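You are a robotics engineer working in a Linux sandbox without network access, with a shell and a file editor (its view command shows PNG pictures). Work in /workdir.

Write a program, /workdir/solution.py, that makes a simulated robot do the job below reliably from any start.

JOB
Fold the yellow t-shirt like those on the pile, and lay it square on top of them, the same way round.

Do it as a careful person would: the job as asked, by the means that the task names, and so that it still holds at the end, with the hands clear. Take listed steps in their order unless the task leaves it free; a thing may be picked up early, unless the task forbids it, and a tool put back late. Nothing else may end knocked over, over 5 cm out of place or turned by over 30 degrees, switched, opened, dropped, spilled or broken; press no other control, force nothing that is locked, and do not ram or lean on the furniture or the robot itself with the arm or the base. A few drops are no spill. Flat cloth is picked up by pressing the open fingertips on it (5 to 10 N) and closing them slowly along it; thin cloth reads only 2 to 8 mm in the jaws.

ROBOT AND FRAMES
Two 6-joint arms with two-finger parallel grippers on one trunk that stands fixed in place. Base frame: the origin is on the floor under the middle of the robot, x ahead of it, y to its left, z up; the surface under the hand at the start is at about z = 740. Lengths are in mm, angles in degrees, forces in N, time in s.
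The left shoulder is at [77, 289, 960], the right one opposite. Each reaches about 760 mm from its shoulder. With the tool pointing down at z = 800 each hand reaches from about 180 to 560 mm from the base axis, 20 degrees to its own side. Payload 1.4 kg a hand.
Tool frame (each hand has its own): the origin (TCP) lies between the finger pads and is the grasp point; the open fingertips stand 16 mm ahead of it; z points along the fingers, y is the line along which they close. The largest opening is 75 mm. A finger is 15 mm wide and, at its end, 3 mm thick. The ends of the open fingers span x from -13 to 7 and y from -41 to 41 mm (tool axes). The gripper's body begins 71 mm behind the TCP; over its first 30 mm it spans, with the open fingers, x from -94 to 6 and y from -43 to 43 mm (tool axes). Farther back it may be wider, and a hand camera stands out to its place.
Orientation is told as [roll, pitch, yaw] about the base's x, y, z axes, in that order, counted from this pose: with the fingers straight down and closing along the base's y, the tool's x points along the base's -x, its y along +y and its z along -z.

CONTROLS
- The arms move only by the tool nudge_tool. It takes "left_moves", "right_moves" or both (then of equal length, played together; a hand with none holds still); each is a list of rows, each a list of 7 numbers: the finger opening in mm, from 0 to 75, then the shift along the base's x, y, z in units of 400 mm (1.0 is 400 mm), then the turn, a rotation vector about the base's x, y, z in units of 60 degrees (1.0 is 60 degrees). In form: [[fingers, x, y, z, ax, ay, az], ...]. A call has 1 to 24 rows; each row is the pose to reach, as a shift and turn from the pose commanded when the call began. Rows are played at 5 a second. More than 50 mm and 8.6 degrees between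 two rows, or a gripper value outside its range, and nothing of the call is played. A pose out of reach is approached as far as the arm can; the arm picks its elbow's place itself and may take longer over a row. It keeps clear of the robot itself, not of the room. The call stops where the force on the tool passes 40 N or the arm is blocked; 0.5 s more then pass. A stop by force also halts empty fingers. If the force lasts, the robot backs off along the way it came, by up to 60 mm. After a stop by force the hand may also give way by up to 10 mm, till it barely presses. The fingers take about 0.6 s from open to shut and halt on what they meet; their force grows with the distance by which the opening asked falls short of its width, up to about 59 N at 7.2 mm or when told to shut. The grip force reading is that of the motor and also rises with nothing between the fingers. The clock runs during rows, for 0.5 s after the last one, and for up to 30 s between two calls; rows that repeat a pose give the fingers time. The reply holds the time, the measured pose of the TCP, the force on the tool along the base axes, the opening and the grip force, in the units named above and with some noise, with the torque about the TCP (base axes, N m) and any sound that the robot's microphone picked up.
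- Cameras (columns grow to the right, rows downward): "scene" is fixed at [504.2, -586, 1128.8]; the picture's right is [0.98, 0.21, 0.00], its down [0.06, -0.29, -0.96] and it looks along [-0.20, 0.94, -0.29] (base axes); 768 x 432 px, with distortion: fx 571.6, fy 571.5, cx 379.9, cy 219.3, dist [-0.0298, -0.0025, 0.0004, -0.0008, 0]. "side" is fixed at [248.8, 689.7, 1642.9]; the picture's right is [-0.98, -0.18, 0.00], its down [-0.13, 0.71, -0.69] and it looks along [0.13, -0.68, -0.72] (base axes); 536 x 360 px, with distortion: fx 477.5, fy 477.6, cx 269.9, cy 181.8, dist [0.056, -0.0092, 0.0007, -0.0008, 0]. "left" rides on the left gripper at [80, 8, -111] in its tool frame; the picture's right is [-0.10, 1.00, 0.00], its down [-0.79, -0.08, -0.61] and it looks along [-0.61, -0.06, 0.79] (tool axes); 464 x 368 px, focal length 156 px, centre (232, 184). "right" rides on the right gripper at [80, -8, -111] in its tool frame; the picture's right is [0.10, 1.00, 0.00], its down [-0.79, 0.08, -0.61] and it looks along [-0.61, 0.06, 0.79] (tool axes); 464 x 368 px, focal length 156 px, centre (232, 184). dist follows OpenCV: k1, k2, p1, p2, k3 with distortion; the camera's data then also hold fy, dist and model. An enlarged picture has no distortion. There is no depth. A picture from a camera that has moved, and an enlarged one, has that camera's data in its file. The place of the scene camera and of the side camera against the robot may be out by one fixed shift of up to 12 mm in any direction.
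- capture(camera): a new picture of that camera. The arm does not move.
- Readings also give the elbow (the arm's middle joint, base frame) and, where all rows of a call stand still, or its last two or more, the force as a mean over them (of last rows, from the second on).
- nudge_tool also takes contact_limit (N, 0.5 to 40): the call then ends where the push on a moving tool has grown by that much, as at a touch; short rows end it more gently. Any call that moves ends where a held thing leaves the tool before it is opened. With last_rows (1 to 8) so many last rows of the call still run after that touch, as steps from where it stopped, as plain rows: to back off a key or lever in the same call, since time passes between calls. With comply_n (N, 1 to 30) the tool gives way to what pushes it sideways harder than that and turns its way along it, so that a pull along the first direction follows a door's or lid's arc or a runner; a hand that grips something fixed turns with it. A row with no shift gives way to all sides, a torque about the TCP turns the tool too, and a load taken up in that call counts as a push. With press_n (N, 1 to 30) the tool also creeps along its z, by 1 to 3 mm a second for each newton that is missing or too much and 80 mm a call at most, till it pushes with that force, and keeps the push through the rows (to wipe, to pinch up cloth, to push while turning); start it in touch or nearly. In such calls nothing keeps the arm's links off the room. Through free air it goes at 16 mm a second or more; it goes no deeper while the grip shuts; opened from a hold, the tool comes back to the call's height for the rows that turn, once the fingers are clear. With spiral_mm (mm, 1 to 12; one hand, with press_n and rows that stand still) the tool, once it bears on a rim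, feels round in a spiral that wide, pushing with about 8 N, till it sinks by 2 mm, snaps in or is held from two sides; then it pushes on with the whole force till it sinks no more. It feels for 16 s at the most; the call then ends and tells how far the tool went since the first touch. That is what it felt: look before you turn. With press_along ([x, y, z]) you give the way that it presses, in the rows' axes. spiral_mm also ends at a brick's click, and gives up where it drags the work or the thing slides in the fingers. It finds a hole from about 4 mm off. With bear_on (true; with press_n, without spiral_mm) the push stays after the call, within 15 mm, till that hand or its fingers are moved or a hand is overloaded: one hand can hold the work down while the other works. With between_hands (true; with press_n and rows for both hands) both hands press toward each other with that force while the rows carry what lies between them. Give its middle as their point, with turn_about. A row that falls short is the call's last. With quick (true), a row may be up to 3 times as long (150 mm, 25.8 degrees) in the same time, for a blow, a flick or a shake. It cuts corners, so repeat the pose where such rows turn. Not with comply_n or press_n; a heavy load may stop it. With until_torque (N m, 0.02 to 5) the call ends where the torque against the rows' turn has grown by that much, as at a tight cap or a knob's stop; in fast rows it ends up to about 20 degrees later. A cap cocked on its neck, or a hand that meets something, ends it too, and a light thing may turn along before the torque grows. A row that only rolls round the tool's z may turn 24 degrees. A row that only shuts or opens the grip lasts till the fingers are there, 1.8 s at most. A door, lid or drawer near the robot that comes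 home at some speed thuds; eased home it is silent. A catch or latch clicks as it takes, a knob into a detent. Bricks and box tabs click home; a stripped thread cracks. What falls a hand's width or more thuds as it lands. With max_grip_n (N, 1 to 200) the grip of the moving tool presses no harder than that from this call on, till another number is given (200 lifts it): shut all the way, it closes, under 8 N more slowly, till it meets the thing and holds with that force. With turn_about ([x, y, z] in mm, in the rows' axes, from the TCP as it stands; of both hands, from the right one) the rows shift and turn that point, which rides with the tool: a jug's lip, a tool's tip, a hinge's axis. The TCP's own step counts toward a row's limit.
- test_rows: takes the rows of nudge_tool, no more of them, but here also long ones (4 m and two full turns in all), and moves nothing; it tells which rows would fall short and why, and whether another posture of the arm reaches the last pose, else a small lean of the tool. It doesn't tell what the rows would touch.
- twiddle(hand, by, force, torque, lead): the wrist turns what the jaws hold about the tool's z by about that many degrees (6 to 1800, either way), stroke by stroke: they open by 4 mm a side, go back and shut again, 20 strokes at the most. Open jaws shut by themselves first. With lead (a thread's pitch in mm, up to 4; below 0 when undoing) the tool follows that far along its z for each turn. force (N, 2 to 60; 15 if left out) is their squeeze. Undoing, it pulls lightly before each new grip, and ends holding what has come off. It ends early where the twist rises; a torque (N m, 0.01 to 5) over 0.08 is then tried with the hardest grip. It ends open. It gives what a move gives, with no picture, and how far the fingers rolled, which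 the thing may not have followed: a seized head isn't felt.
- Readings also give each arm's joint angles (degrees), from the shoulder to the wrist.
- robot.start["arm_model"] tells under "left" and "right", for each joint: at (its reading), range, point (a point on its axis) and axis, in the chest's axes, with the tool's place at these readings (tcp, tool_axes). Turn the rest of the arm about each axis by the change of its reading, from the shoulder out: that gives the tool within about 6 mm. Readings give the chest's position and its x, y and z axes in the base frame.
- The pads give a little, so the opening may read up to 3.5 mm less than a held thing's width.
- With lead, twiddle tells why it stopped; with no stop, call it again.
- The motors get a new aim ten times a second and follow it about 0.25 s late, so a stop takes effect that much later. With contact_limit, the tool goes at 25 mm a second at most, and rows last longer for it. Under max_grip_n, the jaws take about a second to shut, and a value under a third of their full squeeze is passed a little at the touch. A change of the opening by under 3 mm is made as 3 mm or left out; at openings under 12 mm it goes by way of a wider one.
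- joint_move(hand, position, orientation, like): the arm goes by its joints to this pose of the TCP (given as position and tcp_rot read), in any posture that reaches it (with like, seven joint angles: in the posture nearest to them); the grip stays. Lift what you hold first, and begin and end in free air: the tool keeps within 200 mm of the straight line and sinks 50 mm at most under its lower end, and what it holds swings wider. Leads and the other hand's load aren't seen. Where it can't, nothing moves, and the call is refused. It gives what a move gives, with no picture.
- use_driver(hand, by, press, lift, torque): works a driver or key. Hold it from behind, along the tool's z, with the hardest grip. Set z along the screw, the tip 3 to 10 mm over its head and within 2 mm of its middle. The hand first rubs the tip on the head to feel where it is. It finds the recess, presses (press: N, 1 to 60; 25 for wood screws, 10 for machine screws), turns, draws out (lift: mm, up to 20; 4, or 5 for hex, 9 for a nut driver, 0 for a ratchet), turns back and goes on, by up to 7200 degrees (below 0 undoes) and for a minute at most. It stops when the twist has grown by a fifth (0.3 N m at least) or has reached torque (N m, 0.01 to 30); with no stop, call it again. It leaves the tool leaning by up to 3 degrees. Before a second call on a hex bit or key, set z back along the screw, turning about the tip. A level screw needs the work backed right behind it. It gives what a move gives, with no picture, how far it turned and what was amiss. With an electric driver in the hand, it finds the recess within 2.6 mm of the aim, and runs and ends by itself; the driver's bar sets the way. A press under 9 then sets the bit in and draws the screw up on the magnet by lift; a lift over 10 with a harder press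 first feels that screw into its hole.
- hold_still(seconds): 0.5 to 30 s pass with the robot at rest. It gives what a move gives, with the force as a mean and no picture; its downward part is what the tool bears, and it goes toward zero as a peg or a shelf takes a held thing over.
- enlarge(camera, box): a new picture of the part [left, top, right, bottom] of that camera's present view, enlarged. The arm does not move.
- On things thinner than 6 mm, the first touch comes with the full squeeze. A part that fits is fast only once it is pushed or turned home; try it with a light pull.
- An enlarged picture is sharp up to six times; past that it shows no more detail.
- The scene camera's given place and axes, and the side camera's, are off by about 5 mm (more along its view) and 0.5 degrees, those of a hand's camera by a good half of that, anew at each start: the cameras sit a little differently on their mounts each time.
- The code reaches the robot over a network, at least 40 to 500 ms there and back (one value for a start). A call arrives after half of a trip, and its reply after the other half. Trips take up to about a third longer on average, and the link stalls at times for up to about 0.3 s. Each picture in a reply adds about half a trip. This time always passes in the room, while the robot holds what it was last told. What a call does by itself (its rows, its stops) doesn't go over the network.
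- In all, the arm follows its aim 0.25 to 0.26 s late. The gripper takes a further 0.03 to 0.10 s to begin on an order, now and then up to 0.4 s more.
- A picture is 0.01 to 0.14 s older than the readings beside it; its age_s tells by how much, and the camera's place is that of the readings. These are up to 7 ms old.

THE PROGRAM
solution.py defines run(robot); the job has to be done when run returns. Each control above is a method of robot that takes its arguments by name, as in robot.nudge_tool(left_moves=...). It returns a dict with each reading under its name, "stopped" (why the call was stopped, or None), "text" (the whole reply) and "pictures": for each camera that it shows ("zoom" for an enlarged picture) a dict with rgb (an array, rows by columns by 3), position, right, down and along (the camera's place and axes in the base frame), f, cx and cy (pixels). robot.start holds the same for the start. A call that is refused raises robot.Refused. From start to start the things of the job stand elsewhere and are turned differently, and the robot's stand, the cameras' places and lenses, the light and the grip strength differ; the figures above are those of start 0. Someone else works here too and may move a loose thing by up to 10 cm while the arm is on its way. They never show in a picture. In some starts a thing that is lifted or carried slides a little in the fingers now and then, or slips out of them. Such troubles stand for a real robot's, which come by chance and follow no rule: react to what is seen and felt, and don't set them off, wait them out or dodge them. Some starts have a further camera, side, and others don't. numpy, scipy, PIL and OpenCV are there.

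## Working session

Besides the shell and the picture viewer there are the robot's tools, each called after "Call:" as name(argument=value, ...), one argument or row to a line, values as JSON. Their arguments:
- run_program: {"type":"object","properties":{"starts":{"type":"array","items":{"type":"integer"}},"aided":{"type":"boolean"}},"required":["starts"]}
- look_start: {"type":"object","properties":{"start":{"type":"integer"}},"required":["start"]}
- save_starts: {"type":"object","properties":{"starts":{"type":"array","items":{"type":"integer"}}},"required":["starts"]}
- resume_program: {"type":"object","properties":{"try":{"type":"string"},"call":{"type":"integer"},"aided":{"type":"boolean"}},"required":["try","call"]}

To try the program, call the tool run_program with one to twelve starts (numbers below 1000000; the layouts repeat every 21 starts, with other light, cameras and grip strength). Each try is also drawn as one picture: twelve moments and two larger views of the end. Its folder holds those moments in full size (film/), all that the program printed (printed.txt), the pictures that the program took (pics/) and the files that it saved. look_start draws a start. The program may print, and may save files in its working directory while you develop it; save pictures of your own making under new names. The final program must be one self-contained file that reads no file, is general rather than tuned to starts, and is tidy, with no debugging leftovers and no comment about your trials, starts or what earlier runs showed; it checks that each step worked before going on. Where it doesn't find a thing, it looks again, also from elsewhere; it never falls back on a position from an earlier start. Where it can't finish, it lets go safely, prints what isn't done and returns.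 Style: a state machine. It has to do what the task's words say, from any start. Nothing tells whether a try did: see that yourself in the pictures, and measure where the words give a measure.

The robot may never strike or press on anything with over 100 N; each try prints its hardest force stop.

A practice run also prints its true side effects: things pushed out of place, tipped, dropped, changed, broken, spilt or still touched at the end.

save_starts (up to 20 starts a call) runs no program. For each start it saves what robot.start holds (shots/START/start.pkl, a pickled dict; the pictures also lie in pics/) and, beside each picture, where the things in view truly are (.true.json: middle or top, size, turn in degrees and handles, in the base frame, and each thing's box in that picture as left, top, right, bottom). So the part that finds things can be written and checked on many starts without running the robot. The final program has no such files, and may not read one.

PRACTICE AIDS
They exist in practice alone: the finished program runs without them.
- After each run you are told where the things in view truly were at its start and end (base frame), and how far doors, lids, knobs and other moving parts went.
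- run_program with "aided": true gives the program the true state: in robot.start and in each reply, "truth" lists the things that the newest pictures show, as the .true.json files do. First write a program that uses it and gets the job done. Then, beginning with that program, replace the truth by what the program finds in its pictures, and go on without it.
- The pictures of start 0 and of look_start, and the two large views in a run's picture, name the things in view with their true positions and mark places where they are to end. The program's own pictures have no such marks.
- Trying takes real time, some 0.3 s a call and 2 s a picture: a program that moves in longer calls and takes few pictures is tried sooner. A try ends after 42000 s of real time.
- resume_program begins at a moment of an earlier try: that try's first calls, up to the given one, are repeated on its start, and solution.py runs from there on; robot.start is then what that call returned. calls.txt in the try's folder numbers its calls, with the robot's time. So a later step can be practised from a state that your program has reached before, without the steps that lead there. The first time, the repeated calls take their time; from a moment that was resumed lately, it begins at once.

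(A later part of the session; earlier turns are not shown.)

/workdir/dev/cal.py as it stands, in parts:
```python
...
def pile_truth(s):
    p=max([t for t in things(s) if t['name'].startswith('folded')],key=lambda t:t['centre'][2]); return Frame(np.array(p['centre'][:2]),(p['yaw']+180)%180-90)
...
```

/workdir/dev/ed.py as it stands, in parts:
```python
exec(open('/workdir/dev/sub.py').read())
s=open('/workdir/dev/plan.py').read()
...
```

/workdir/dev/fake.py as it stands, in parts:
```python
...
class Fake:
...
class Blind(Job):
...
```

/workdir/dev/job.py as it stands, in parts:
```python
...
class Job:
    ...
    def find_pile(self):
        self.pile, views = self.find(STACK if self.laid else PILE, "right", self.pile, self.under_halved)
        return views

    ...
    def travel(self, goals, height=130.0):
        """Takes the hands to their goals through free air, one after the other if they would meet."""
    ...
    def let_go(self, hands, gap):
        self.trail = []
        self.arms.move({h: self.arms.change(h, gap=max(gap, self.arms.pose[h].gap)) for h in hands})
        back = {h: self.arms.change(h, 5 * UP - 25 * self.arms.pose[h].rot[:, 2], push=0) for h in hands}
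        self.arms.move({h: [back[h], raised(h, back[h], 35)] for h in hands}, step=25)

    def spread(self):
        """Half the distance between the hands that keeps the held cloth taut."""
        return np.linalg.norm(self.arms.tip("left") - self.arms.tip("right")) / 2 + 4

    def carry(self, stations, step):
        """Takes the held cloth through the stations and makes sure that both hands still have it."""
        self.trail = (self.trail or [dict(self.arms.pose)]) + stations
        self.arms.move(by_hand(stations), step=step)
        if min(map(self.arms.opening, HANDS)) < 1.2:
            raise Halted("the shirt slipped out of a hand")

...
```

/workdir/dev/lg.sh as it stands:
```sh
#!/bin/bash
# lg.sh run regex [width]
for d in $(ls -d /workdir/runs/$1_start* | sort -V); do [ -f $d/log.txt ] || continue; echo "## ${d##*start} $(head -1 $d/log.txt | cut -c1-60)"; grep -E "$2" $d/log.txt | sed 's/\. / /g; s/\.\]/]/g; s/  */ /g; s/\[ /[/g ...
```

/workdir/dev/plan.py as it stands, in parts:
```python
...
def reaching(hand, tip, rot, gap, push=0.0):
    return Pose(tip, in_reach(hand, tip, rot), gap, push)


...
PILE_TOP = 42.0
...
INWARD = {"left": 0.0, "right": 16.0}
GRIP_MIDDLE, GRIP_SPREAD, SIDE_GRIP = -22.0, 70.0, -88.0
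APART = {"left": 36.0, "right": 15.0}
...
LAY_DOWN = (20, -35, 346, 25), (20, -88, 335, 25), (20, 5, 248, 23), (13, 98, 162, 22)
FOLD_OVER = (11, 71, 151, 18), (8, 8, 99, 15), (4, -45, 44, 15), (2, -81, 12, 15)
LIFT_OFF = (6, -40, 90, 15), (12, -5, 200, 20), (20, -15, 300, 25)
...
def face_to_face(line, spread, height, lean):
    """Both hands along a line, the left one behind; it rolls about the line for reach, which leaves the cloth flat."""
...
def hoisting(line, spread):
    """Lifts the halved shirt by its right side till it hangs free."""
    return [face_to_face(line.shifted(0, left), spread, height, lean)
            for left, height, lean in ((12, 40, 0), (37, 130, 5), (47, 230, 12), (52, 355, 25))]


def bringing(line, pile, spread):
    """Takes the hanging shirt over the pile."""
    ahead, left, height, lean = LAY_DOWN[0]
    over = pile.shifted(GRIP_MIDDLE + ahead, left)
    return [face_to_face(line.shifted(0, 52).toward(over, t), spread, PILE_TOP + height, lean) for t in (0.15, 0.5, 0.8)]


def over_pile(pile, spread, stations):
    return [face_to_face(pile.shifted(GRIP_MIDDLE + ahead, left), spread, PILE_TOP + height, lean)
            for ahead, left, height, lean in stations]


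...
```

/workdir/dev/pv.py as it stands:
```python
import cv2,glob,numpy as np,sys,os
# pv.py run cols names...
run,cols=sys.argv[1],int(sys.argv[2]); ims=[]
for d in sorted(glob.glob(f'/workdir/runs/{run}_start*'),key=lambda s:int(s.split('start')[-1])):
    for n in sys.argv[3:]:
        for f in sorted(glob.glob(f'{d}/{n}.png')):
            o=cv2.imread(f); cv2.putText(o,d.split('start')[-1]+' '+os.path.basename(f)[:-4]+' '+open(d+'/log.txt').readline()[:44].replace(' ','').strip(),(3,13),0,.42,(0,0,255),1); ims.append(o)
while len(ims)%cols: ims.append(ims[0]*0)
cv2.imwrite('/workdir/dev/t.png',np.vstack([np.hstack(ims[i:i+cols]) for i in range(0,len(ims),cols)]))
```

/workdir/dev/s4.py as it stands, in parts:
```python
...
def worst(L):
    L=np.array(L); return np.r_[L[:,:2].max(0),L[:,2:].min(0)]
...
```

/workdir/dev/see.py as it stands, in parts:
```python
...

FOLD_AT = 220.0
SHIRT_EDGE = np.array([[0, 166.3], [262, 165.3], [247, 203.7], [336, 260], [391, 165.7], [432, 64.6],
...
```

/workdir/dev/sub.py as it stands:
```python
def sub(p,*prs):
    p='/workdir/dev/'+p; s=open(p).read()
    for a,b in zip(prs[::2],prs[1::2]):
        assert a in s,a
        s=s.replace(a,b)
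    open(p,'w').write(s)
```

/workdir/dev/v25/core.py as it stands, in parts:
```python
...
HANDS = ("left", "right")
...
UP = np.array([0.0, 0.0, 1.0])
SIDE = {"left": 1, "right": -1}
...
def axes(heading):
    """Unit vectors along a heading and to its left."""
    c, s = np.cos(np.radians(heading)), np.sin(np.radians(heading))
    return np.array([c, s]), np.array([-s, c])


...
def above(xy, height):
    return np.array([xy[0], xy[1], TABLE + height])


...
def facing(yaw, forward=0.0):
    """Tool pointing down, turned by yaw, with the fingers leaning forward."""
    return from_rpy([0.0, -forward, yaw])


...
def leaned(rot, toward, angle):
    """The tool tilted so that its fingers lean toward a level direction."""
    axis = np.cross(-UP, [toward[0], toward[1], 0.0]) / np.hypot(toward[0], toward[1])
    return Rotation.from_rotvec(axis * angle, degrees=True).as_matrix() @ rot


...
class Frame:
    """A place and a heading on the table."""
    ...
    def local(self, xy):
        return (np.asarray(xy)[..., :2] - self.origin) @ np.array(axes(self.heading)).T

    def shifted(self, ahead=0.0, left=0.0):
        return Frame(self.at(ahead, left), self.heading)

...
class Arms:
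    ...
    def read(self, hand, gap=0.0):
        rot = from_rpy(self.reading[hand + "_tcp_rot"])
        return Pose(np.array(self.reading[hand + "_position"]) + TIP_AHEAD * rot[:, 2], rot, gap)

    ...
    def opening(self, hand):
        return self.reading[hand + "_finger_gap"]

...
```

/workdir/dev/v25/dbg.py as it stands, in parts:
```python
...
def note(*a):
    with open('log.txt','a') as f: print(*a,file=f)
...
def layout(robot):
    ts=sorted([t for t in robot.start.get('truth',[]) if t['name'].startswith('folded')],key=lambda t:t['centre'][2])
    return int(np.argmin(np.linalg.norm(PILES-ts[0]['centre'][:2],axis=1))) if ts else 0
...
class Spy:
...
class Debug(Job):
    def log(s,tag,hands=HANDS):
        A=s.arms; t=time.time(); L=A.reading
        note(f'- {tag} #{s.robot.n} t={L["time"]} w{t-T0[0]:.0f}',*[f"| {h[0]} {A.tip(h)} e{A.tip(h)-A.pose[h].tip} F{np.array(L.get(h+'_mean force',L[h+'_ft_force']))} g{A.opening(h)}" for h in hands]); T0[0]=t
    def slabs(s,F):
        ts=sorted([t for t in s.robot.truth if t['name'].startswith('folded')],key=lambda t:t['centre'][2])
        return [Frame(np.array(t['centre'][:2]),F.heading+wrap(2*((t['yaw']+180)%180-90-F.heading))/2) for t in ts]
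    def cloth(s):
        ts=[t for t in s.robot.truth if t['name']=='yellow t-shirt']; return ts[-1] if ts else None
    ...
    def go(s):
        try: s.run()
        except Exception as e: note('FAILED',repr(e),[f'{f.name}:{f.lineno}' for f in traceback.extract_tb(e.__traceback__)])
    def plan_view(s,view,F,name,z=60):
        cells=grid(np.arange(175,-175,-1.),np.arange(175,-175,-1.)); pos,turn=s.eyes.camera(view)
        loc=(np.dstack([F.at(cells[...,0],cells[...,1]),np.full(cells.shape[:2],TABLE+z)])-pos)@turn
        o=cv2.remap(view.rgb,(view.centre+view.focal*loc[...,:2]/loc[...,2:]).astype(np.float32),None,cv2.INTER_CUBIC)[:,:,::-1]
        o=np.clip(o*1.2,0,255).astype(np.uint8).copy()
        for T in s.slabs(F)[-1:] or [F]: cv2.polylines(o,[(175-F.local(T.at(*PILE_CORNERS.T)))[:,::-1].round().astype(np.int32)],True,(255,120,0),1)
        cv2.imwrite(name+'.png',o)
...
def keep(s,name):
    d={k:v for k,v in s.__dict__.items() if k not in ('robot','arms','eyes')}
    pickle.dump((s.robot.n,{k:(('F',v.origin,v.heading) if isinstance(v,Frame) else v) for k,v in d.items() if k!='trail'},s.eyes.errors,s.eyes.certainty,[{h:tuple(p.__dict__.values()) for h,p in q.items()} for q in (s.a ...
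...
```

```bash
cd /workdir; python3 dev/sm.py 027; python3 dev/pv.py 027 5 fold; dev/lg.sh 027 '^(V |ST )'
```

```text
    gapL/R  |  hang: L, Rz, hem, slv                        | print        ag over | corners FR FL RL RR                    | neck    slvRz top
  0 4.4 3.3 |  -70  -92  330  335  -40 -142   38    7  -80 |    3   -4   -9   63   34 |   86 -100   99   83 -131   67  -96  -80 |   98   -7  838
  2 5.3 7.2 |  -71  -88  326  334   73 -104   85   27  -52 |    1    6   -2   90   10 |   89  -96   99   83 -108   76 -105  -86 |  100   -4  829
  3 4.2 4.7 |  -73  -89  330  334   76 -116   82   20  -63 |    6   -2   -4   82    4 |   91  -95  106   77 -104   67 -100  -85 |  103   -7  828
  4 4.2 5.2 |  -69  -85  335  334   94 -114   89   36  -75 |   12   17    0  100   12 |   93  -92  110   95 -104   77  -95  -84 |  108   -5  823
  5 4.1 7.5 |  -74  -86  327  334   87 -100   89   16  -68 |   -2   15   -1   93   18 |   90  -89  103   80 -101  101 -107  -77 |   99   -7  821
  6 4.0 5.9 |  -70  -91  329  334   82 -133   82   22  -86 |   12    4   -7   87   20 |   90  -97  113   70  -91   81 -105  -69 |  115   -8  817
  9 4.5 4.5 |  -68  -91  328  337  107 -113   97   41  -61 |    4    2   -5   75   12 |   82  -91  108   75  -94   89 -102  -82 |  100  -19  826
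 11 4.9 6.1 |  -68  -86  330  333   92  -97   88   30  -53 |   11   10   -6   92   14 |   92  -95  112   79  -96   94 -104  -80 |  105  -12  826
 15 8.2 6.3 |  -67  -92  330  334   96 -121   92   36  -82 |    3    7    2   85    4 |   98  -88   98   79 -102   81 -106  -78 |   93  -14  822
 20 6.9 7.3 |  -68  -94  330  334  105 -106   99   35  -53 |    8    8   -3   87   12 |   92  -98  112   73  -92   96  -97  -82 |  105  -17  823
mean        |  -70  -89  330  334   77 -115   84   27  -67 |    6    6   -4   85   14 |   90  -94  106   79 -102   83 -102  -80 |  103  -10  825
sd          |    2    3    2    1   40   14   16   10   12 |    5    6    3   10    8 |    4    4    6    7   11   11    4    5 |    6    5    5
## 0 0
V 0 own [-28 -69 -20 45 23 31 -11 -41] cor [109 -67 105 78 -125 69 -94 -73] neck [100 -13] 799.0 838.0 4.1 3.3
ST a L [-70 -92 330] R [66 -93 335] hemL [-40 -142 38] slvL [7 -80 16] neck [104 -109 258] c [-18 -93 213] hemR [-16 -105 156] slvR [33 -124 202]
V 1 own [-35 -74 -29 37 24 35 1 -49] cor [108 -63 99 82 -132 64 -97 -76] neck [98 -8] 798.0 837.0 4.1 3.3
## 2 2
V 0 own [65 -14 72 -47 34 42 12 -33] cor [81 -86 97 75 -109 62 -103 -73] neck [95 -12] 797.0 832.0 4.9 4.9
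ST a L [-71 -88 326] R [65 -89 334] hemL [73 -104 85] slvL [27 -52 23] neck [111 -82 269] c [3 -76 228] hemR [88 -91 300] slvR [43 -101 196]
V 1 own [59 -20 73 -44 32 45 3 -47] cor [81 -84 99 82 -109 73 -105 -71] neck [96 -7] 796.0 830.0 4.9 4.6
## 3 3
V 0 own [77 -23 43 -45 25 32 -12 -30] cor [85 -85 105 71 -89 63 -98 -72] neck [97 -10] 799.0 836.0 3.9 4.4
ST a L [-73 -89 330] R [68 -89 334] hemL [76 -116 82] slvL [20 -63 24] neck [116 -87 264] c [5 -82 230] hemR [58 -84 300] slvR [34 -97 202]
V 1 own [69 -32 43 -48 28 36 -5 -43] cor [86 -85 105 73 -106 63 -98 -72] neck [101 -10] 797.0 828.0 3.6 4.2
## 4 4
V 0 own [90 -8 81 -57 36 44 23 -42] cor [87 -82 115 84 -86 72 -97 -71] neck [107 -10] 797.0 836.0 3.9 4.6
ST a L [-69 -85 335] R [67 -84 334] hemL [94 -114 89] slvL [36 -75 22] neck [118 -88 273] c [13 -83 232] hemR [96 -96 304] slvR [47 -114 201]
V 1 own [84 -10 83 -51 35 47 29 -46] cor [114 -58 110 92 -104 73 -97 -69] neck [106 -7] 795.0 826.0 3.8 4.6
## 5 5
V 0 own [83 -1 96 -42 23 39 -10 -39] cor [93 -72 96 74 -113 65 -100 -70] neck [98 -5] 798.0 829.0 3.8 4.6
ST a L [-74 -86 327] R [66 -86 334] hemL [87 -100 89] slvL [16 -68 22] neck [109 -90 269] c [3 -80 231] hemR [109 -110 297] slvR [37 -109 200]
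V 1 own [75 -3 97 -41 24 43 -3 -47] cor [89 -72 98 83 -102 98 -100 -69] neck [98 -10] 795.0 825.0 3.8 4.6
## 6 6
V 0 own [90 -38 98 -43 26 34 19 -52] cor [96 -85 116 57 -92 65 -104 -75] neck [110 -13] 798.0 829.0 3.7 4.7
ST a L [-70 -91 329] R [66 -93 334] hemL [82 -133 82] slvL [22 -86 15] neck [115 -100 257] c [7 -87 224] hemR [113 -107 288] slvR [29 -111 199]
V 1 own [81 -33 102 -41 27 38 12 -50] cor [95 -82 112 67 -91 79 -103 -72] neck [112 -10] 796.0 818.0 3.4 4.7
## 9 9
V 0 own [101 -20 94 -38 13 26 29 -46] cor [83 -82 104 75 -99 73 -103 -72] neck [94 -19] 798.0 830.0 3.8 4.2
ST a L [-68 -91 328] R [66 -94 337] hemL [107 -113 97] slvL [41 -61 32] neck [106 -93 279] c [9 -81 232] hemR [111 -114 292] slvR [24 -104 205]
V 1 own [93 -27 96 -39 13 29 21 -53] cor [86 -82 108 74 -94 87 -102 -73] neck [97 -20] 796.0 829.0 3.5 4.2
## 11 11
V 0 own [83 -16 95 -54 20 44 14 -53] cor [109 -66 109 76 -99 85 -104 -61] neck [103 -12] 797.0 827.0 4.3 5.2
ST a L [-68 -86 330] R [69 -86 333] hemL [92 -97 88] slvL [30 -53 25] neck [112 -91 273] c [8 -74 232] hemR [109 -102 300] slvR [31 -105 198]
V 1 own [82 -14 97 -55 23 47 8 -52] cor [110 -66 112 78 -97 92 -104 -63] neck [104 -13] 795.0 829.0 4.1 5.2
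## 15 15
V 0 own [87 -21 106 -49 16 38 10 -44] cor [95 -89 102 58 -104 55 -102 -70] neck [90 -19] 799.0 832.0 5.5 5.0
ST a L [-67 -92 330] R [70 -91 334] hemL [96 -121 92] slvL [36 -82 24] neck [106 -85 275] c [8 -83 230] hemR [118 -109 294] slvR [32 -92 198]
V 1 own [80 -12 107 -43 18 44 15 -41] cor [96 -84 98 78 -103 78 -103 -69] neck [91 -17] 796.0 824.0 5.2 5.0
## 20 20
V 0 own [103 -8 89 -59 32 25 13 -44] cor [89 -95 107 73 -85 77 -96 -72] neck [101 -23] 797.0 825.0 4.6 6.3
ST a L [-68 -94 330] R [61 -92 334] hemL [105 -106 99] slvL [35 -53 26] neck [112 -98 272] c [14 -81 233] hemR [98 -120 283] slvR [45 -106 198]
V 1 own [92 -8 91 -48 35 37 9 -51] cor [89 -88 114 68 -93 93 -97 -71] neck [104 -20] 795.0 823.0 4.3 6.3
```

View /workdir/dev/t.png

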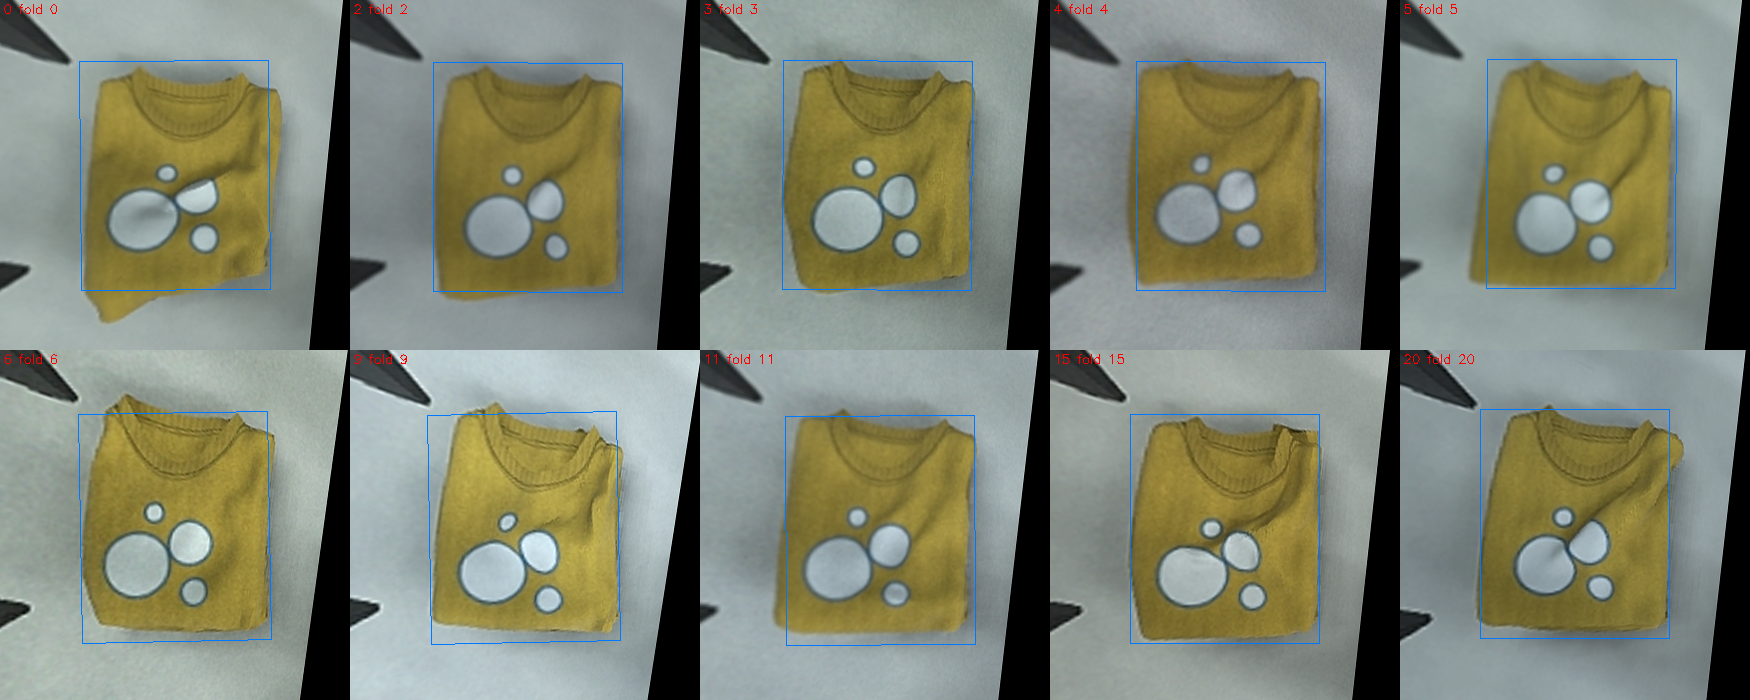

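```bash
cd /workdir; dev/lg.sh 027 '^(see halved|- pinched|see shirt)' 210 | grep -v '^see shirt' | cut -c1-200
```

```text
## 0 0
- pinched #10 t=24.6 w215 | l [448 213 742] e[-3 -0 -4] F[-2 1 4] g4.1 | r [462 -74 743] e[-3 1 -1] F[-7 -3 3] g3.0
see halved shirt #43 (491 170 -52) 0.76 0.79 moved (-7 5 -0) corners [78 160 63 -136 -20 -197 -20 219] neck [107 2] top 773.0
see halved shirt #46 (488 170 -52) 0.75 0.92 moved (-2 -2 1) corners [82 161 64 -134 -20 -194 -15 222] neck [109 3] top 773.0
- pinched #50 t=120.2 w115 | l [369 185 748] e[1 -1 -1] F[-2 2 4] g4.4 | r [445 79 745] e[-3 2 1] F[-2 -2 5] g3.3
## 2 2
- pinched #10 t=23.9 w194 | l [526 211 739] e[-5 -1 -6] F[3 1 3] g4.6 | r [465 -69 743] e[-2 -1 -3] F[-6 -2 4] g4.6
see halved shirt #43 (490 164 -50) 0.79 0.98 moved (-3 1 2) corners [71 168 49 -128 -20 -187 -1 170] neck [106 -1] top 773.0
see halved shirt #46 (490 165 -50) 0.79 0.99 moved (-0 1 -0) corners [70 168 51 -128 -18 -188 -2 169] neck [106 -1] top 773.0
- pinched #50 t=127.0 w219 | l [371 175 749] e[3 -4 2] F[-4 1 5] g5.3 | r [450 70 746] e[-3 -1 1] F[-10 -6 4] g7.2
## 3 3
- pinched #10 t=22.7 w183 | l [526 190 739] e[-4 -3 -5] F[-6 1 4] g4.4 | r [533 -100 739] e[-3 -3 -5] F[-2 -2 4] g2.3
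see halved shirt #43 (494 167 -49) 0.77 0.99 moved (-3 5 3) corners [93 158 30 -116 -14 -180 6 172] neck [107 -0] top 771.0
see halved shirt #46 (494 168 -50) 0.77 0.97 moved (-0 0 -1) corners [91 159 32 -116 -12 -180 4 172] neck [107 1] top 771.0
- pinched #50 t=105.7 w84 | l [373 180 747] e[-0 2 -3] F[-3 2 2] g4.2 | r [459 75 744] e[-1 1 -2] F[0 -1 5] g4.7
## 4 4
- pinched #10 t=16.6 w60 | l [509 267 739] e[-3 -2 -6] F[4 0 4] g3.3 | r [472 -18 742] e[0 -1 -3] F[-4 -2 3] g3.0
see halved shirt #43 (488 166 -50) 0.78 0.82 moved (-5 -0 2) corners [81 171 52 -141 -20 -189 3 188] neck [106 -10] top 769.0
see halved shirt #46 (484 168 -51) 0.78 0.92 moved (-4 -2 -2) corners [79 175 59 -138 -11 -187 1 190] neck [110 -5] top 769.0
- pinched #50 t=100.1 w64 | l [366 183 747] e[3 -0 -1] F[-2 -0 6] g4.2 | r [446 78 744] e[-0 2 2] F[4 1 6] g5.2
## 5 5
- pinched #10 t=24.3 w207 | l [494 194 740] e[-1 -1 -5] F[-3 1 3] g3.2 | r [467 -93 742] e[-3 -1 -4] F[-1 -1 4] g3.8
see halved shirt #35 (487 163 -52) 0.75 0.96 moved (-3 -3 -0) corners [89 164 92 -145 -2 -185 -4 184] neck [109 0] top 770.0
see halved shirt #38 (489 161 -51) 0.75 0.93 moved (3 -0 1) corners [89 162 87 -147 -8 -185 -3 184] neck [106 -2] top 770.0
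- pinched #42 t=105.1 w198 | l [368 175 747] e[2 -1 0] F[-2 1 5] g4.1 | r [448 66 744] e[0 -1 -1] F[-8 -6 4] g7.5
## 6 6
- pinched #10 t=24.2 w188 | l [471 269 741] e[-1 -1 -4] F[-2 0 4] g3.7 | r [468 -19 742] e[-2 -1 -4] F[-2 -1 6] g3.1
see halved shirt #35 (489 166 -51) 0.77 0.99 moved (-5 1 1) corners [79 179 95 -146 -5 -181 16 179] neck [102 5] top 770.0
see halved shirt #38 (490 167 -51) 0.76 0.99 moved (-0 2 1) corners [82 176 93 -150 -7 -182 19 177] neck [103 2] top 770.0
- pinched #42 t=103.2 w203 | l [368 178 748] e[-2 -4 0] F[-4 0 5] g4.0 | r [452 75 745] e[-2 1 1] F[1 0 5] g5.9
## 9 9
- pinched #10 t=26.3 w210 | l [430 157 741] e[-3 -2 -4] F[-2 2 4] g4.2 | r [495 -121 742] e[-2 2 -3] F[-3 1 4] g3.1
see halved shirt #35 (492 167 -53) 0.76 0.95 moved (-4 3 -1) corners [88 177 90 -129 -12 -217 3 188] neck [106 -1] top 772.0
see halved shirt #38 (493 154 -51) 0.76 0.95 moved (11 -7 2) corners [83 181 75 -125 -30 -210 -2 195] neck [95 2] top 772.0
- pinched #42 t=105.5 w122 | l [377 173 748] e[4 4 -1] F[-2 0 4] g4.5 | r [453 66 744] e[2 4 9] F[-5 -4 6] g4.5
## 11 11
- pinched #10 t=26.2 w229 | l [441 295 742] e[-2 -2 -3] F[-3 -0 4] g4.6 | r [555 31 739] e[-3 3 -1] F[-8 -3 3] g3.8
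see halved shirt #35 (483 151 -51) 0.76 0.99 moved (4 -14 1) corners [85 154 78 -150 -28 -170 -10 199] neck [99 -3] top 772.0
see halved shirt #38 (480 150 -52) 0.76 0.99 moved (-2 -3 -1) corners [84 159 81 -146 -24 -168 -12 202] neck [101 1] top 772.0
- pinched #42 t=108.5 w259 | l [361 165 749] e[3 -3 2] F[-1 -1 4] g4.9 | r [438 57 742] e[-2 -2 -4] F[-9 -7 3] g6.1
## 15 15
- pinched #10 t=24.4 w205 | l [490 109 740] e[0 -2 -6] F[-5 2 2] g3.6 | r [522 -176 741] e[-3 -1 -7] F[-4 -1 4] g3.4
see halved shirt #36 (484 171 -53) 0.74 0.91 moved (-12 -0 -1) corners [95 178 108 -141 -11 -179 -4 180] neck [100 6] top 770.0
see halved shirt #39 (487 159 -52) 0.74 0.90 moved (11 -4 1) corners [85 182 96 -138 -23 -174 -14 185] neck [89 10] top 770.0
- pinched #43 t=105.8 w224 | l [368 175 748] e[3 -1 -2] F[-1 2 4] g8.2 | r [447 70 742] e[1 3 4] F[-0 -2 6] g6.3
## 20 20
- pinched #10 t=26.6 w210 | l [405 124 742] e[1 -3 -3] F[-2 0 5] g4.3 | r [503 -144 742] e[-3 3 -5] F[-0 -0 3] g4.0
see halved shirt #35 (486 173 -51) 0.78 0.97 moved (-13 3 1) corners [99 167 77 -150 -15 -190 17 185] neck [107 4] top 772.0
see halved shirt #38 (491 178 -49) 0.77 0.97 moved (-0 7 2) corners [105 156 71 -160 -21 -197 24 177] neck [107 -7] top 772.0
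- pinched #42 t=110.8 w227 | l [373 187 747] e[4 -1 -1] F[-3 2 2] g6.9 | r [452 88 745] e[-3 2 -3] F[1 1 5] g7.3
```

View /workdir/runs/027_start2/film.png

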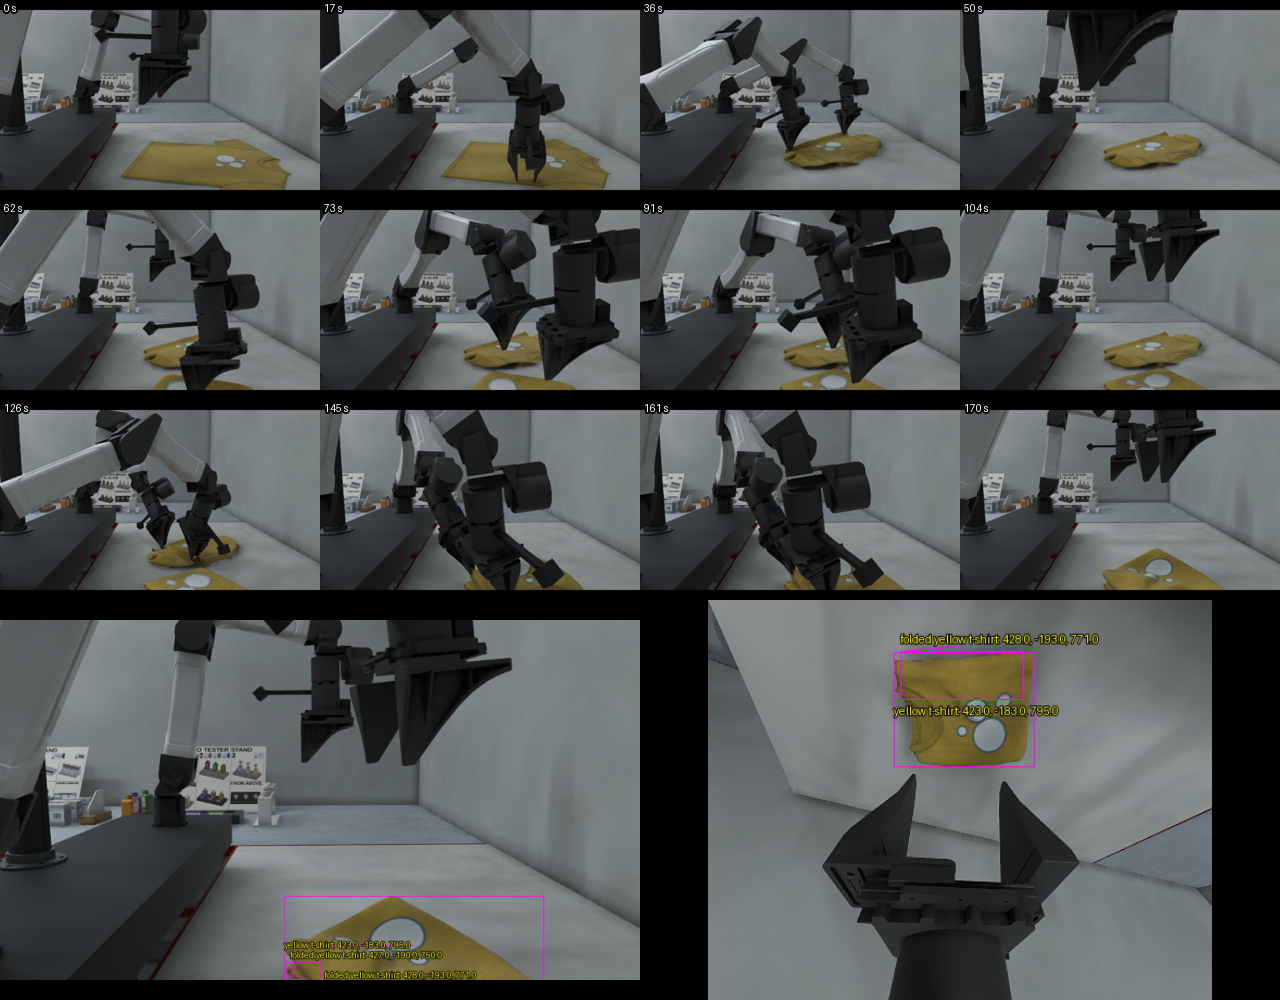

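```bash
cd /workdir; ls runs/027_start2 runs/027_start2/pics runs/027_start2/film | tr '\n' ' '; python3 dev/sm.py 024 | cut -c1-150; cat dev/e15.py | head -40
```

```text
runs/027_start2: calls.txt film film.png fold.png halved.pkl log.txt pics pinched.pkl printed.txt solution.py  runs/027_start2/film: 00_0s.png 01_17s.png 02_36s.png 03_50s.png 04_62s.png 05_73s.png 06_91s.png 07_104s.png 08_126s.png 09_145s.png 10_161s.png 11_170s.png  runs/027_start2/pics: 000_left.json 000_left.png 000_right.json 000_right.png 000_scene.json 000_scene.png 000_side.json 000_side.png 002_left.json 002_left.png 003_right.json 003_right.png 006_left.json 006_left.png 007_right.json 007_right.png 024_right.json 024_right.png 026_right.json 026_right.png 035_right.json 035_right.png 038_right.json 038_right.png 046_right.json 046_right.png 049_right.json 049_right.png 057_right.json 057_right.png 059_left.json 059_left.png 062_left.json 062_left.png 063_right.json 063_right.png 075_scene.json 075_scene.png 078_side.json 078_side.png 082_scene.json 082_scene.png 087_right.json 087_right.png     gapL/R  |  hang: L, Rz, hem, slv                        | print        ag over | corners FR FL RL RR                    | neck    slvRz top
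  0 5.9 7.8 |  -71  -79  323  334   92  -98   73    9  -49 |   -1   15    4   76    8 |   99  -87   88   95 -114   93  -97  -86 |   93   14  823
  2 8.4 7.2 |  -73  -75  327  335   79  -75   71   18  -40 |  -10   13    0   85   16 |  100  -85   82   88 -123   79  -96  -90 |   85    1  819
  3 4.7 4.9 |  -74  -77  325  333   94  -91   76   34  -50 |   11   17    1   78   10 |   98  -92   99   95 -109   64  -99  -81 |  101    6  829
  4 6.0 6.1 |  -68  -70  323  334  103  -76   80   33  -30 |   -9   15   -3   71   20 |   94  -87   96   84 -103   63 -114  -82 |   85   -1  840
  5 4.6 7.8 |  -76  -71  325  333  100  -79   84   25  -38 |    5   17    2   81    8 |   99  -83  102   87 -102   71 -100  -77 |   97   -2  828
  6 7.8 7.1 |  -71  -79  324  334   99 -100   87   29  -56 |   -1    3   -4   82   12 |   89 -104  104   81 -108   84 -105  -89 |   95   -4  830
  9 7.7 6.3 |  -73  -80  324  336   99  -76   84   29  -37 |    3    4    0   84    6 |   92  -93   82   89  -99   83 -111  -92 |   88   -9  829
 11 5.5 6.4 |  -68  -74  324  332   79  -83   74   15  -35 |    0   13   -1   94   14 |   93  -86   90   92 -104  104 -110  -80 |   93    2  814
 15 4.0 8.2 |  -71  -79  328  333   91 -120   84   13  -49 |    8    6   -1   72    4 |   77  -94  116   70 -101   63  -98  -76 |   97   -7  837
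 20 6.9 7.6 |  -73  -79  328  333  106  -82   95   19  -22 |  -14    0   -2   79   16 |   96  -89  103   69  -99   93 -112  -87 |   85   -7  831
mean        |  -72  -76  325  334   94  -88   81   22  -41 |   -1   10    0   80   11 |   94  -90   96   85 -106   80 -104  -84 |   92   -1  828
sd          |    2    3    2    1    9   14    7    8   10 |    8    6    2    6    5 |    7    6   10    9    7   14    7    5 |    6    7    7
class Try(Debug):
    def fold_onto_pile(s):
        keep(s,'pinched'); spread=s.spread()
        s.carry(hoisting(s.grip_line,0,spread),28); s.carry(bringing(s.grip_line,s.pile,spread),25)
        for i,V in enumerate(VAR):
            globals().update(BASE); globals().update(V); sp=spread+MORE
            if i: s.carry([face_to_face(s.pile.shifted(GRIP_MIDDLE,l),sp,PILE_TOP+z,ln) for l,z,ln in ((-40,90,15),(0,200,20),(-10,300,25),(-30,345,25))]+[face_to_face(hanging_at(s.pile),sp,PILE_TOP+HANG,25)],25)
            out,back=laying(s.pile,sp); s.carry(out,22); s.carry(back,16)
            cv2.imwrite(f'l{i}.png',s.look('left')[0].rgb[40:220,170:420,::-1])
            t=s.cloth(); T=s.slabs(s.pile)[-1]; c=s.robot.start['pictures']['side']; x=(above(T.origin,60)-c['position'])@np.array([c['right'],c['down'],c['along']]).T
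            u,v,r=c['cx']+c['f']*x[0]/x[2],c['cy']+c['f']*x[1]/x[2],c['f']*165/x[2]; H,W=np.shape(c['rgb'])[:2]
            z=s.robot.enlarge(camera='side',box=[int(max(u-r,0)),int(max(v-r*.72,0)),int(min(u+r,W)),int(min(v+r*.72,H))])['pictures']['zoom']['rgb']
            cv2.imwrite(f's{i}.png',cv2.resize(np.asarray(z,np.uint8)[:,:,::-1],(250,180),interpolation=cv2.INTER_AREA))
            note('V',i,'own',T.local(np.array(t['own_corners'])).ravel(),'cor',T.local(np.array(t['corners'])).ravel(),'neck',T.local(t['neck']),t['centre'][2],t['top_z'],s.arms.opening('left'),s.arms.opening('right'))
        s.laid=True; s.let_go(HANDS,24)
        return s.inspect
    def inspect(s):
        pile=s.pile; v=s.find_pile(); s.plan_view(v[0],pile,'fold')
BASE=dict(OVERSHOOT=0,MORE=0,APART=dict(APART))
VAR=[{},dict(OVERSHOOT=35),dict(OVERSHOOT=65),dict(OVERSHOOT=35,APART={'left':36,'right':26}),dict(OVERSHOOT=35,MORE=-4),dict(OVERSHOOT=35,MORE=6),{}]
def run(robot):
    note(layout(robot)); J=Try(Spy(robot)); J.go(); J.log('end')
```

```bash
cd /workdir; cat > dev/mm.py <<'E'
import cv2,glob,numpy as np,sys,json
# mm.py run starts... : halved view (left cam first look), hanging (side)
rows=[]
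for st in sys.argv[2:]:
    d=f'/workdir/runs/{sys.argv[1]}_start{st}/pics/'
    L=sorted(glob.glob(d+'*_left.png')); S=sorted(glob.glob(d+'*_side.png'))
    a=cv2.imread(L[-2])[20:260,110:370]; b=cv2.imread(S[-1])[60:240,130:325]
    rows.append(np.vstack([cv2.resize(a,(390,360),interpolation=cv2.INTER_CUBIC),cv2.resize(b,(390,360),interpolation=cv2.INTER_CUBIC)]))
cv2.imwrite('/workdir/dev/t.png',np.hstack(rows))
E
python3 dev/mm.py 027 0 2 5 20
```

```text
(no output)
```

View /workdir/dev/t.png

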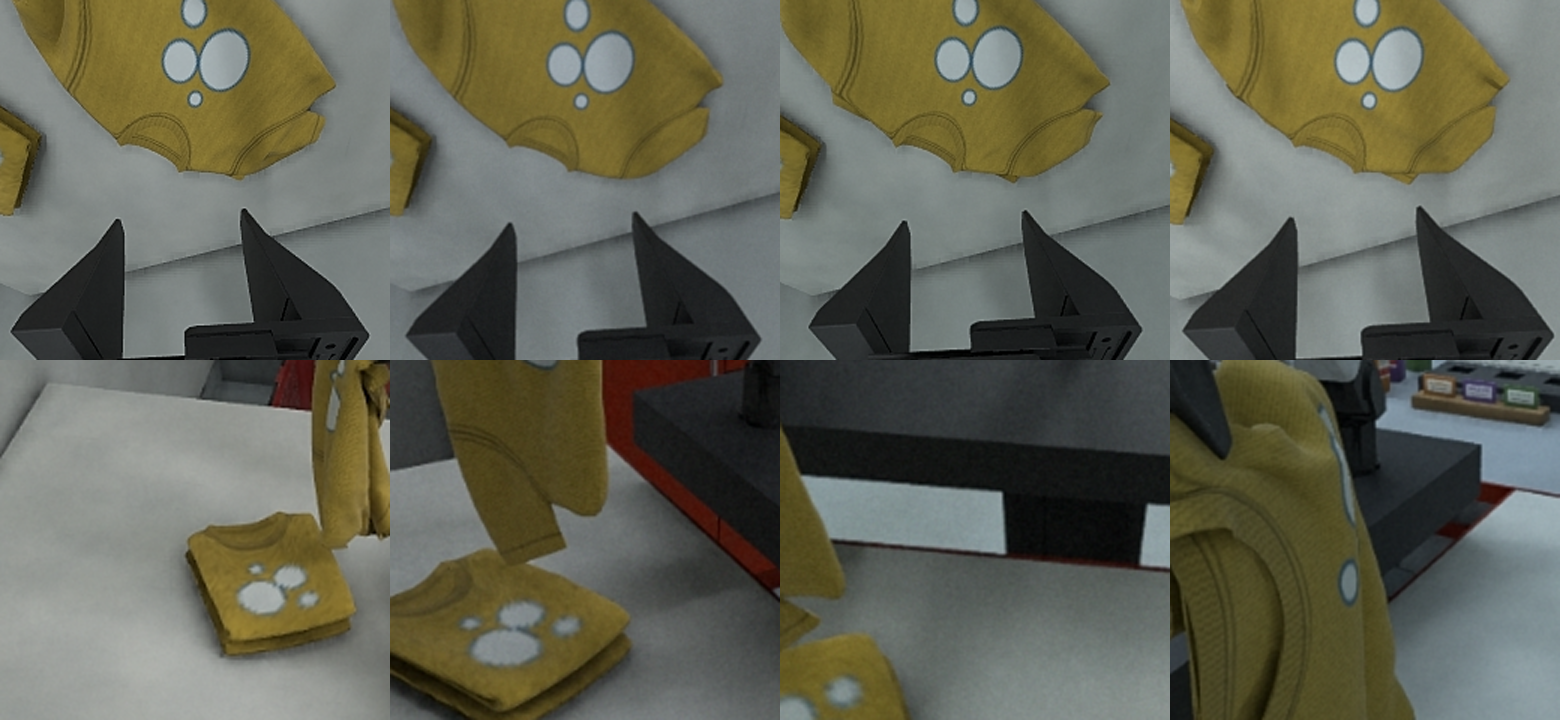

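```bash
cd /workdir; python3 - <<'E'
exec(open('/workdir/dev/sub.py').read())
sub('see.py','FOLD_AT = 220.0','FOLD_AT = 222.0')
sub('plan.py','GRIP_MIDDLE, GRIP_SPREAD, SIDE_GRIP = -22.0, 70.0, -88.0','GRIP_MIDDLE, GRIP_SPREAD, SIDE_GRIP = -24.0, 68.0, -88.0')
E
cat > dev/e17.py <<'E'
def stations(s,spread,S,tilt=(0,0,0,0),yaw=0,ap=None):
    out=[]
    for (ahead,left,height,lean),t in zip(S,tilt):
        line=s.pile.shifted(GRIP_MIDDLE+ahead,left); line=Frame(line.origin,line.heading+yaw)
        sp=np.sqrt(spread**2-(t/2)**2); P=face_to_face(line,sp,PILE_TOP+height,lean)
        ang=np.degrees(np.arcsin(t/2/spread))
        P={h:reaching(h,p.tip+SIDE[h]*t/2*UP,leaned(p.rot,-axes(line.heading)[0],ang) if h=='right' else p.rot,0.0) for h,p in P.items()}
        if ap: P['right']=reaching('right',P['right'].tip,leaned(P['right'].rot,-axes(line.heading)[0],ap),0.0)
        out.append(P)
    return out
def lead(S,a): return [(x,)+tuple(r[1:]) for r,x in zip(S,a)]
LOW=(11,71,135,18),(8,5,75,15),(4,-48,35,15),(2,-81,12,15)
HIGH=(11,65,165,18),(8,0,135,15),(4,-55,75,15),(2,-81,12,15)
VAR=[dict(),dict(),dict(t1=(30,30,30,25),t2=(20,10,0,0)),dict(t1=(-30,-30,-30,-25),t2=(-20,-10,0,0)),dict(ap=-15),dict(yaw=4),dict(down=lead(LAY_DOWN,(8,8,8,5)),over=lead(FOLD_OVER,(4,3,2,2))),dict(over=HIGH),dict(over=LOW),dict()]
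class Try(Debug):
    def grip_halved(s):
        keep(s,"halved"); return Debug.grip_halved(s)
    def shape(s,n):
        cv2.imwrite(f'l{n}.png',s.look('left')[0].rgb[30:210,170:420,::-1]); t=s.cloth(); T=s.slabs(s.pile)[-1]
        note('V',n,'own',T.local(np.array(t['own_corners'])).ravel(),'cor',T.local(np.array(t['corners'])).ravel(),'neck',T.local(t['neck']),t['centre'][2],t['top_z'],s.arms.opening('left'),s.arms.opening('right'))
    def fold_onto_pile(s):
        keep(s,'pinched'); spread=s.spread()
        s.carry(hoisting(s.grip_line,spread),28); s.carry(bringing(s.grip_line,s.pile,spread),25)
        for i,V in enumerate(VAR):
            k=dict(yaw=V.get('yaw',0),ap=V.get('ap'))
            if i: s.carry(over_pile(s.pile,spread,LIFT_OFF),25)
            s.carry(stations(s,spread,V.get('down',LAY_DOWN),V.get('t1',(0,0,0,0)),**k),22); s.carry(stations(s,spread,V.get('over',FOLD_OVER),V.get('t2',(0,0,0,0)),**k),16); s.shape(i)
        s.laid=True; s.let_go(HANDS,24)
        return s.inspect
    def inspect(s):
        pile=s.pile; v=s.find_pile(); s.pile=pile; s.plan_view(v[0],pile,'fold'); s.shape2()
    def shape2(s):
        for h,xy,yaw in (('right',s.pile.origin+[-90,-175],55),('left',s.pile.origin+[-70,190],-62)):
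            s.travel({k:(reaching(h,above(xy,30),facing(yaw,22),75.0) if k==h else s.PARKED[k]) for k in HANDS})
            cv2.imwrite(f'low{h}.png',s.look(h)[0].rgb[70:250,107:357,::-1])
def run(robot):
    note(layout(robot)); J=Try(Spy(robot)); J.go(); J.log('end')
E
cat > dev/fk.py <<'E'
# dry run of a debug experiment: fk.py exp.py layouts
import sys; args=sys.argv[1:]; __name__='x'
exec(open('/workdir/dev/fake.py').read()); import os; os.chdir('/tmp')
exec(open('/workdir/dev/dbg.py').read()); note=lambda *a:print(*a) if a[0] in('TROUBLE','FAILED') else None; keep=lambda *a:None
exec(open('/workdir/dev/'+args[0]).read())
class V: rgb=np.zeros((368,464,3),np.uint8)
class T2(Try):
    look=lambda s,*h:[V]; view=Blind.view; locate=Blind.locate; plan_view=shape=stage=lambda *a:None; log=lambda *a:None
for i in args[1:]:
    f=Fake(int(i)); f.truth=[]; f.n=0; J=T2(f); J.eyes.search=lambda *a:(pile_truth(f.i),1); J.go(); print(i,round(f.st['time']),f.worst.round())
E
python3 dev/fk.py e17.py 5; dev/mk.sh dev/core.py dev/see.py dev/plan.py dev/job.py dev/dbg.py dev/e17.py
```

```text
5 202 [ 3.  2. 24. 23.]
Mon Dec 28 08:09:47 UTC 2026
```

Call:
run_program(
  starts=[0,2,20,9,3],
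  aided=true,
)

```text
start 0: the program ran to its end; ended at 282 s after 99 calls; force stops 0; side effects: tee pile was pushed out of place; picture: runs/028_start0/film.png
truly, at the start (base frame, mm): yellow t-shirt middle [469.0, 71.0, 742.0], its own corners (two of the hem, then the upper outer ends) [[229.0, 225.0, 742.0], [247.0, -107.0, 742.0], [597.0, -175.0, 743.0], [571.0, 329.0, 743.0]], the middle of its top edge [672.0, 82.0, 742.0], 100% lying open; folded yellow t-shirt middle [460.0, -406.0, 771.0], turned -65.0 degrees; folded yellow t-shirt middle [457.0, -405.0, 750.0], turned -67.0 degrees
truly, at the end (base frame, mm): yellow t-shirt middle [437.0, -188.0, 796.0], its own corners (two of the hem, then the upper outer ends) [[453.0, -278.0, 783.0], [439.0, -288.0, 789.0], [478.0, -194.0, 798.0], [394.0, -215.0, 783.0]], the middle of its top edge [474.0, -288.0, 788.0], 26% lying open; folded yellow t-shirt middle [434.0, -189.0, 750.0], turned -155.0 degrees; folded yellow t-shirt middle [435.0, -192.0, 771.0], turned -154.0 degrees

start 2: the program ran to its end; ended at 288 s after 99 calls; force stops 0; side effects: tee pile was pushed out of place; picture: runs/028_start2/film.png
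truly, at the start (base frame, mm): yellow t-shirt middle [509.0, 69.0, 742.0], its own corners (two of the hem, then the upper outer ends) [[323.0, 285.0, 742.0], [245.0, -38.0, 742.0], [562.0, -203.0, 743.0], [679.0, 288.0, 743.0]], the middle of its top edge [706.0, 22.0, 742.0], 100% lying open; folded yellow t-shirt middle [335.0, -360.0, 771.0], turned -66.0 degrees; folded yellow t-shirt middle [332.0, -359.0, 750.0], turned -68.0 degrees
truly, at the end (base frame, mm): yellow t-shirt middle [430.0, -183.0, 794.0], its own corners (two of the hem, then the upper outer ends) [[444.0, -256.0, 783.0], [435.0, -305.0, 783.0], [472.0, -205.0, 791.0], [384.0, -203.0, 783.0]], the middle of its top edge [466.0, -284.0, 787.0], 28% lying open; folded yellow t-shirt middle [429.0, -191.0, 750.0], turned -155.0 degrees; folded yellow t-shirt middle [431.0, -194.0, 771.0], turned -153.0 degrees

start 20: the program ran to its end; ended at 284 s after 91 calls; force stops 0; side effects: tee pile was pushed out of place; picture: runs/028_start20/film.png
truly, at the start (base frame, mm): yellow t-shirt middle [463.0, -2.0, 742.0], its own corners (two of the hem, then the upper outer ends) [[190.0, 80.0, 742.0], [298.0, -235.0, 742.0], [654.0, -203.0, 743.0], [488.0, 273.0, 743.0]], the middle of its top edge [655.0, 64.0, 742.0], 100% lying open; folded yellow t-shirt middle [444.0, -389.0, 771.0], turned -95.0 degrees; folded yellow t-shirt middle [442.0, -390.0, 750.0], turned -97.0 degrees
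truly, at the end (base frame, mm): yellow t-shirt middle [435.0, -194.0, 794.0], its own corners (two of the hem, then the upper outer ends) [[445.0, -281.0, 783.0], [445.0, -307.0, 783.0], [467.0, -206.0, 796.0], [395.0, -217.0, 782.0]], the middle of its top edge [477.0, -295.0, 787.0], 28% lying open; folded yellow t-shirt middle [436.0, -199.0, 750.0], turned -155.0 degrees; folded yellow t-shirt middle [437.0, -202.0, 771.0], turned -153.0 degrees

start 9: the program ran to its end; ended at 273 s after 91 calls; force stops 0; side effects: tee pile was pushed out of place; picture: runs/028_start9/film.png
truly, at the start (base frame, mm): yellow t-shirt middle [472.0, 26.0, 742.0], its own corners (two of the hem, then the upper outer ends) [[209.0, 136.0, 742.0], [284.0, -188.0, 742.0], [641.0, -194.0, 743.0], [527.0, 298.0, 743.0]], the middle of its top edge [670.0, 72.0, 742.0], 100% lying open; folded yellow t-shirt middle [426.0, -308.0, 771.0], turned -86.0 degrees; folded yellow t-shirt middle [427.0, -303.0, 750.0], turned -89.0 degrees
truly, at the end (base frame, mm): yellow t-shirt middle [425.0, -199.0, 794.0], its own corners (two of the hem, then the upper outer ends) [[444.0, -272.0, 783.0], [455.0, -300.0, 784.0], [466.0, -203.0, 792.0], [382.0, -212.0, 783.0]], the middle of its top edge [465.0, -303.0, 787.0], 27% lying open; folded yellow t-shirt middle [427.0, -197.0, 750.0], turned -153.0 degrees; folded yellow t-shirt middle [429.0, -201.0, 771.0], turned -151.0 degrees

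start 3: the program ran to its end; ended at 244 s after 91 calls; force stops 0; side effects: tee pile was pushed out of place; picture: runs/028_start3/film.png
truly, at the start (base frame, mm): yellow t-shirt middle [546.0, 49.0, 742.0], its own corners (two of the hem, then the upper outer ends) [[313.0, 213.0, 742.0], [317.0, -120.0, 742.0], [664.0, -202.0, 743.0], [658.0, 302.0, 743.0]], the middle of its top edge [749.0, 51.0, 742.0], 100% lying open; folded yellow t-shirt middle [378.0, -323.0, 771.0], turned -71.0 degrees; folded yellow t-shirt middle [376.0, -317.0, 750.0], turned -74.0 degrees
truly, at the end (base frame, mm): yellow t-shirt middle [425.0, -198.0, 794.0], its own corners (two of the hem, then the upper outer ends) [[466.0, -288.0, 783.0], [416.0, -267.0, 792.0], [471.0, -201.0, 791.0], [380.0, -235.0, 783.0]], the middle of its top edge [463.0, -299.0, 787.0], 27% lying open; folded yellow t-shirt middle [422.0, -195.0, 750.0], turned -155.0 degrees; folded yellow t-shirt middle [424.0, -199.0, 771.0], turned -152.0 degrees
```

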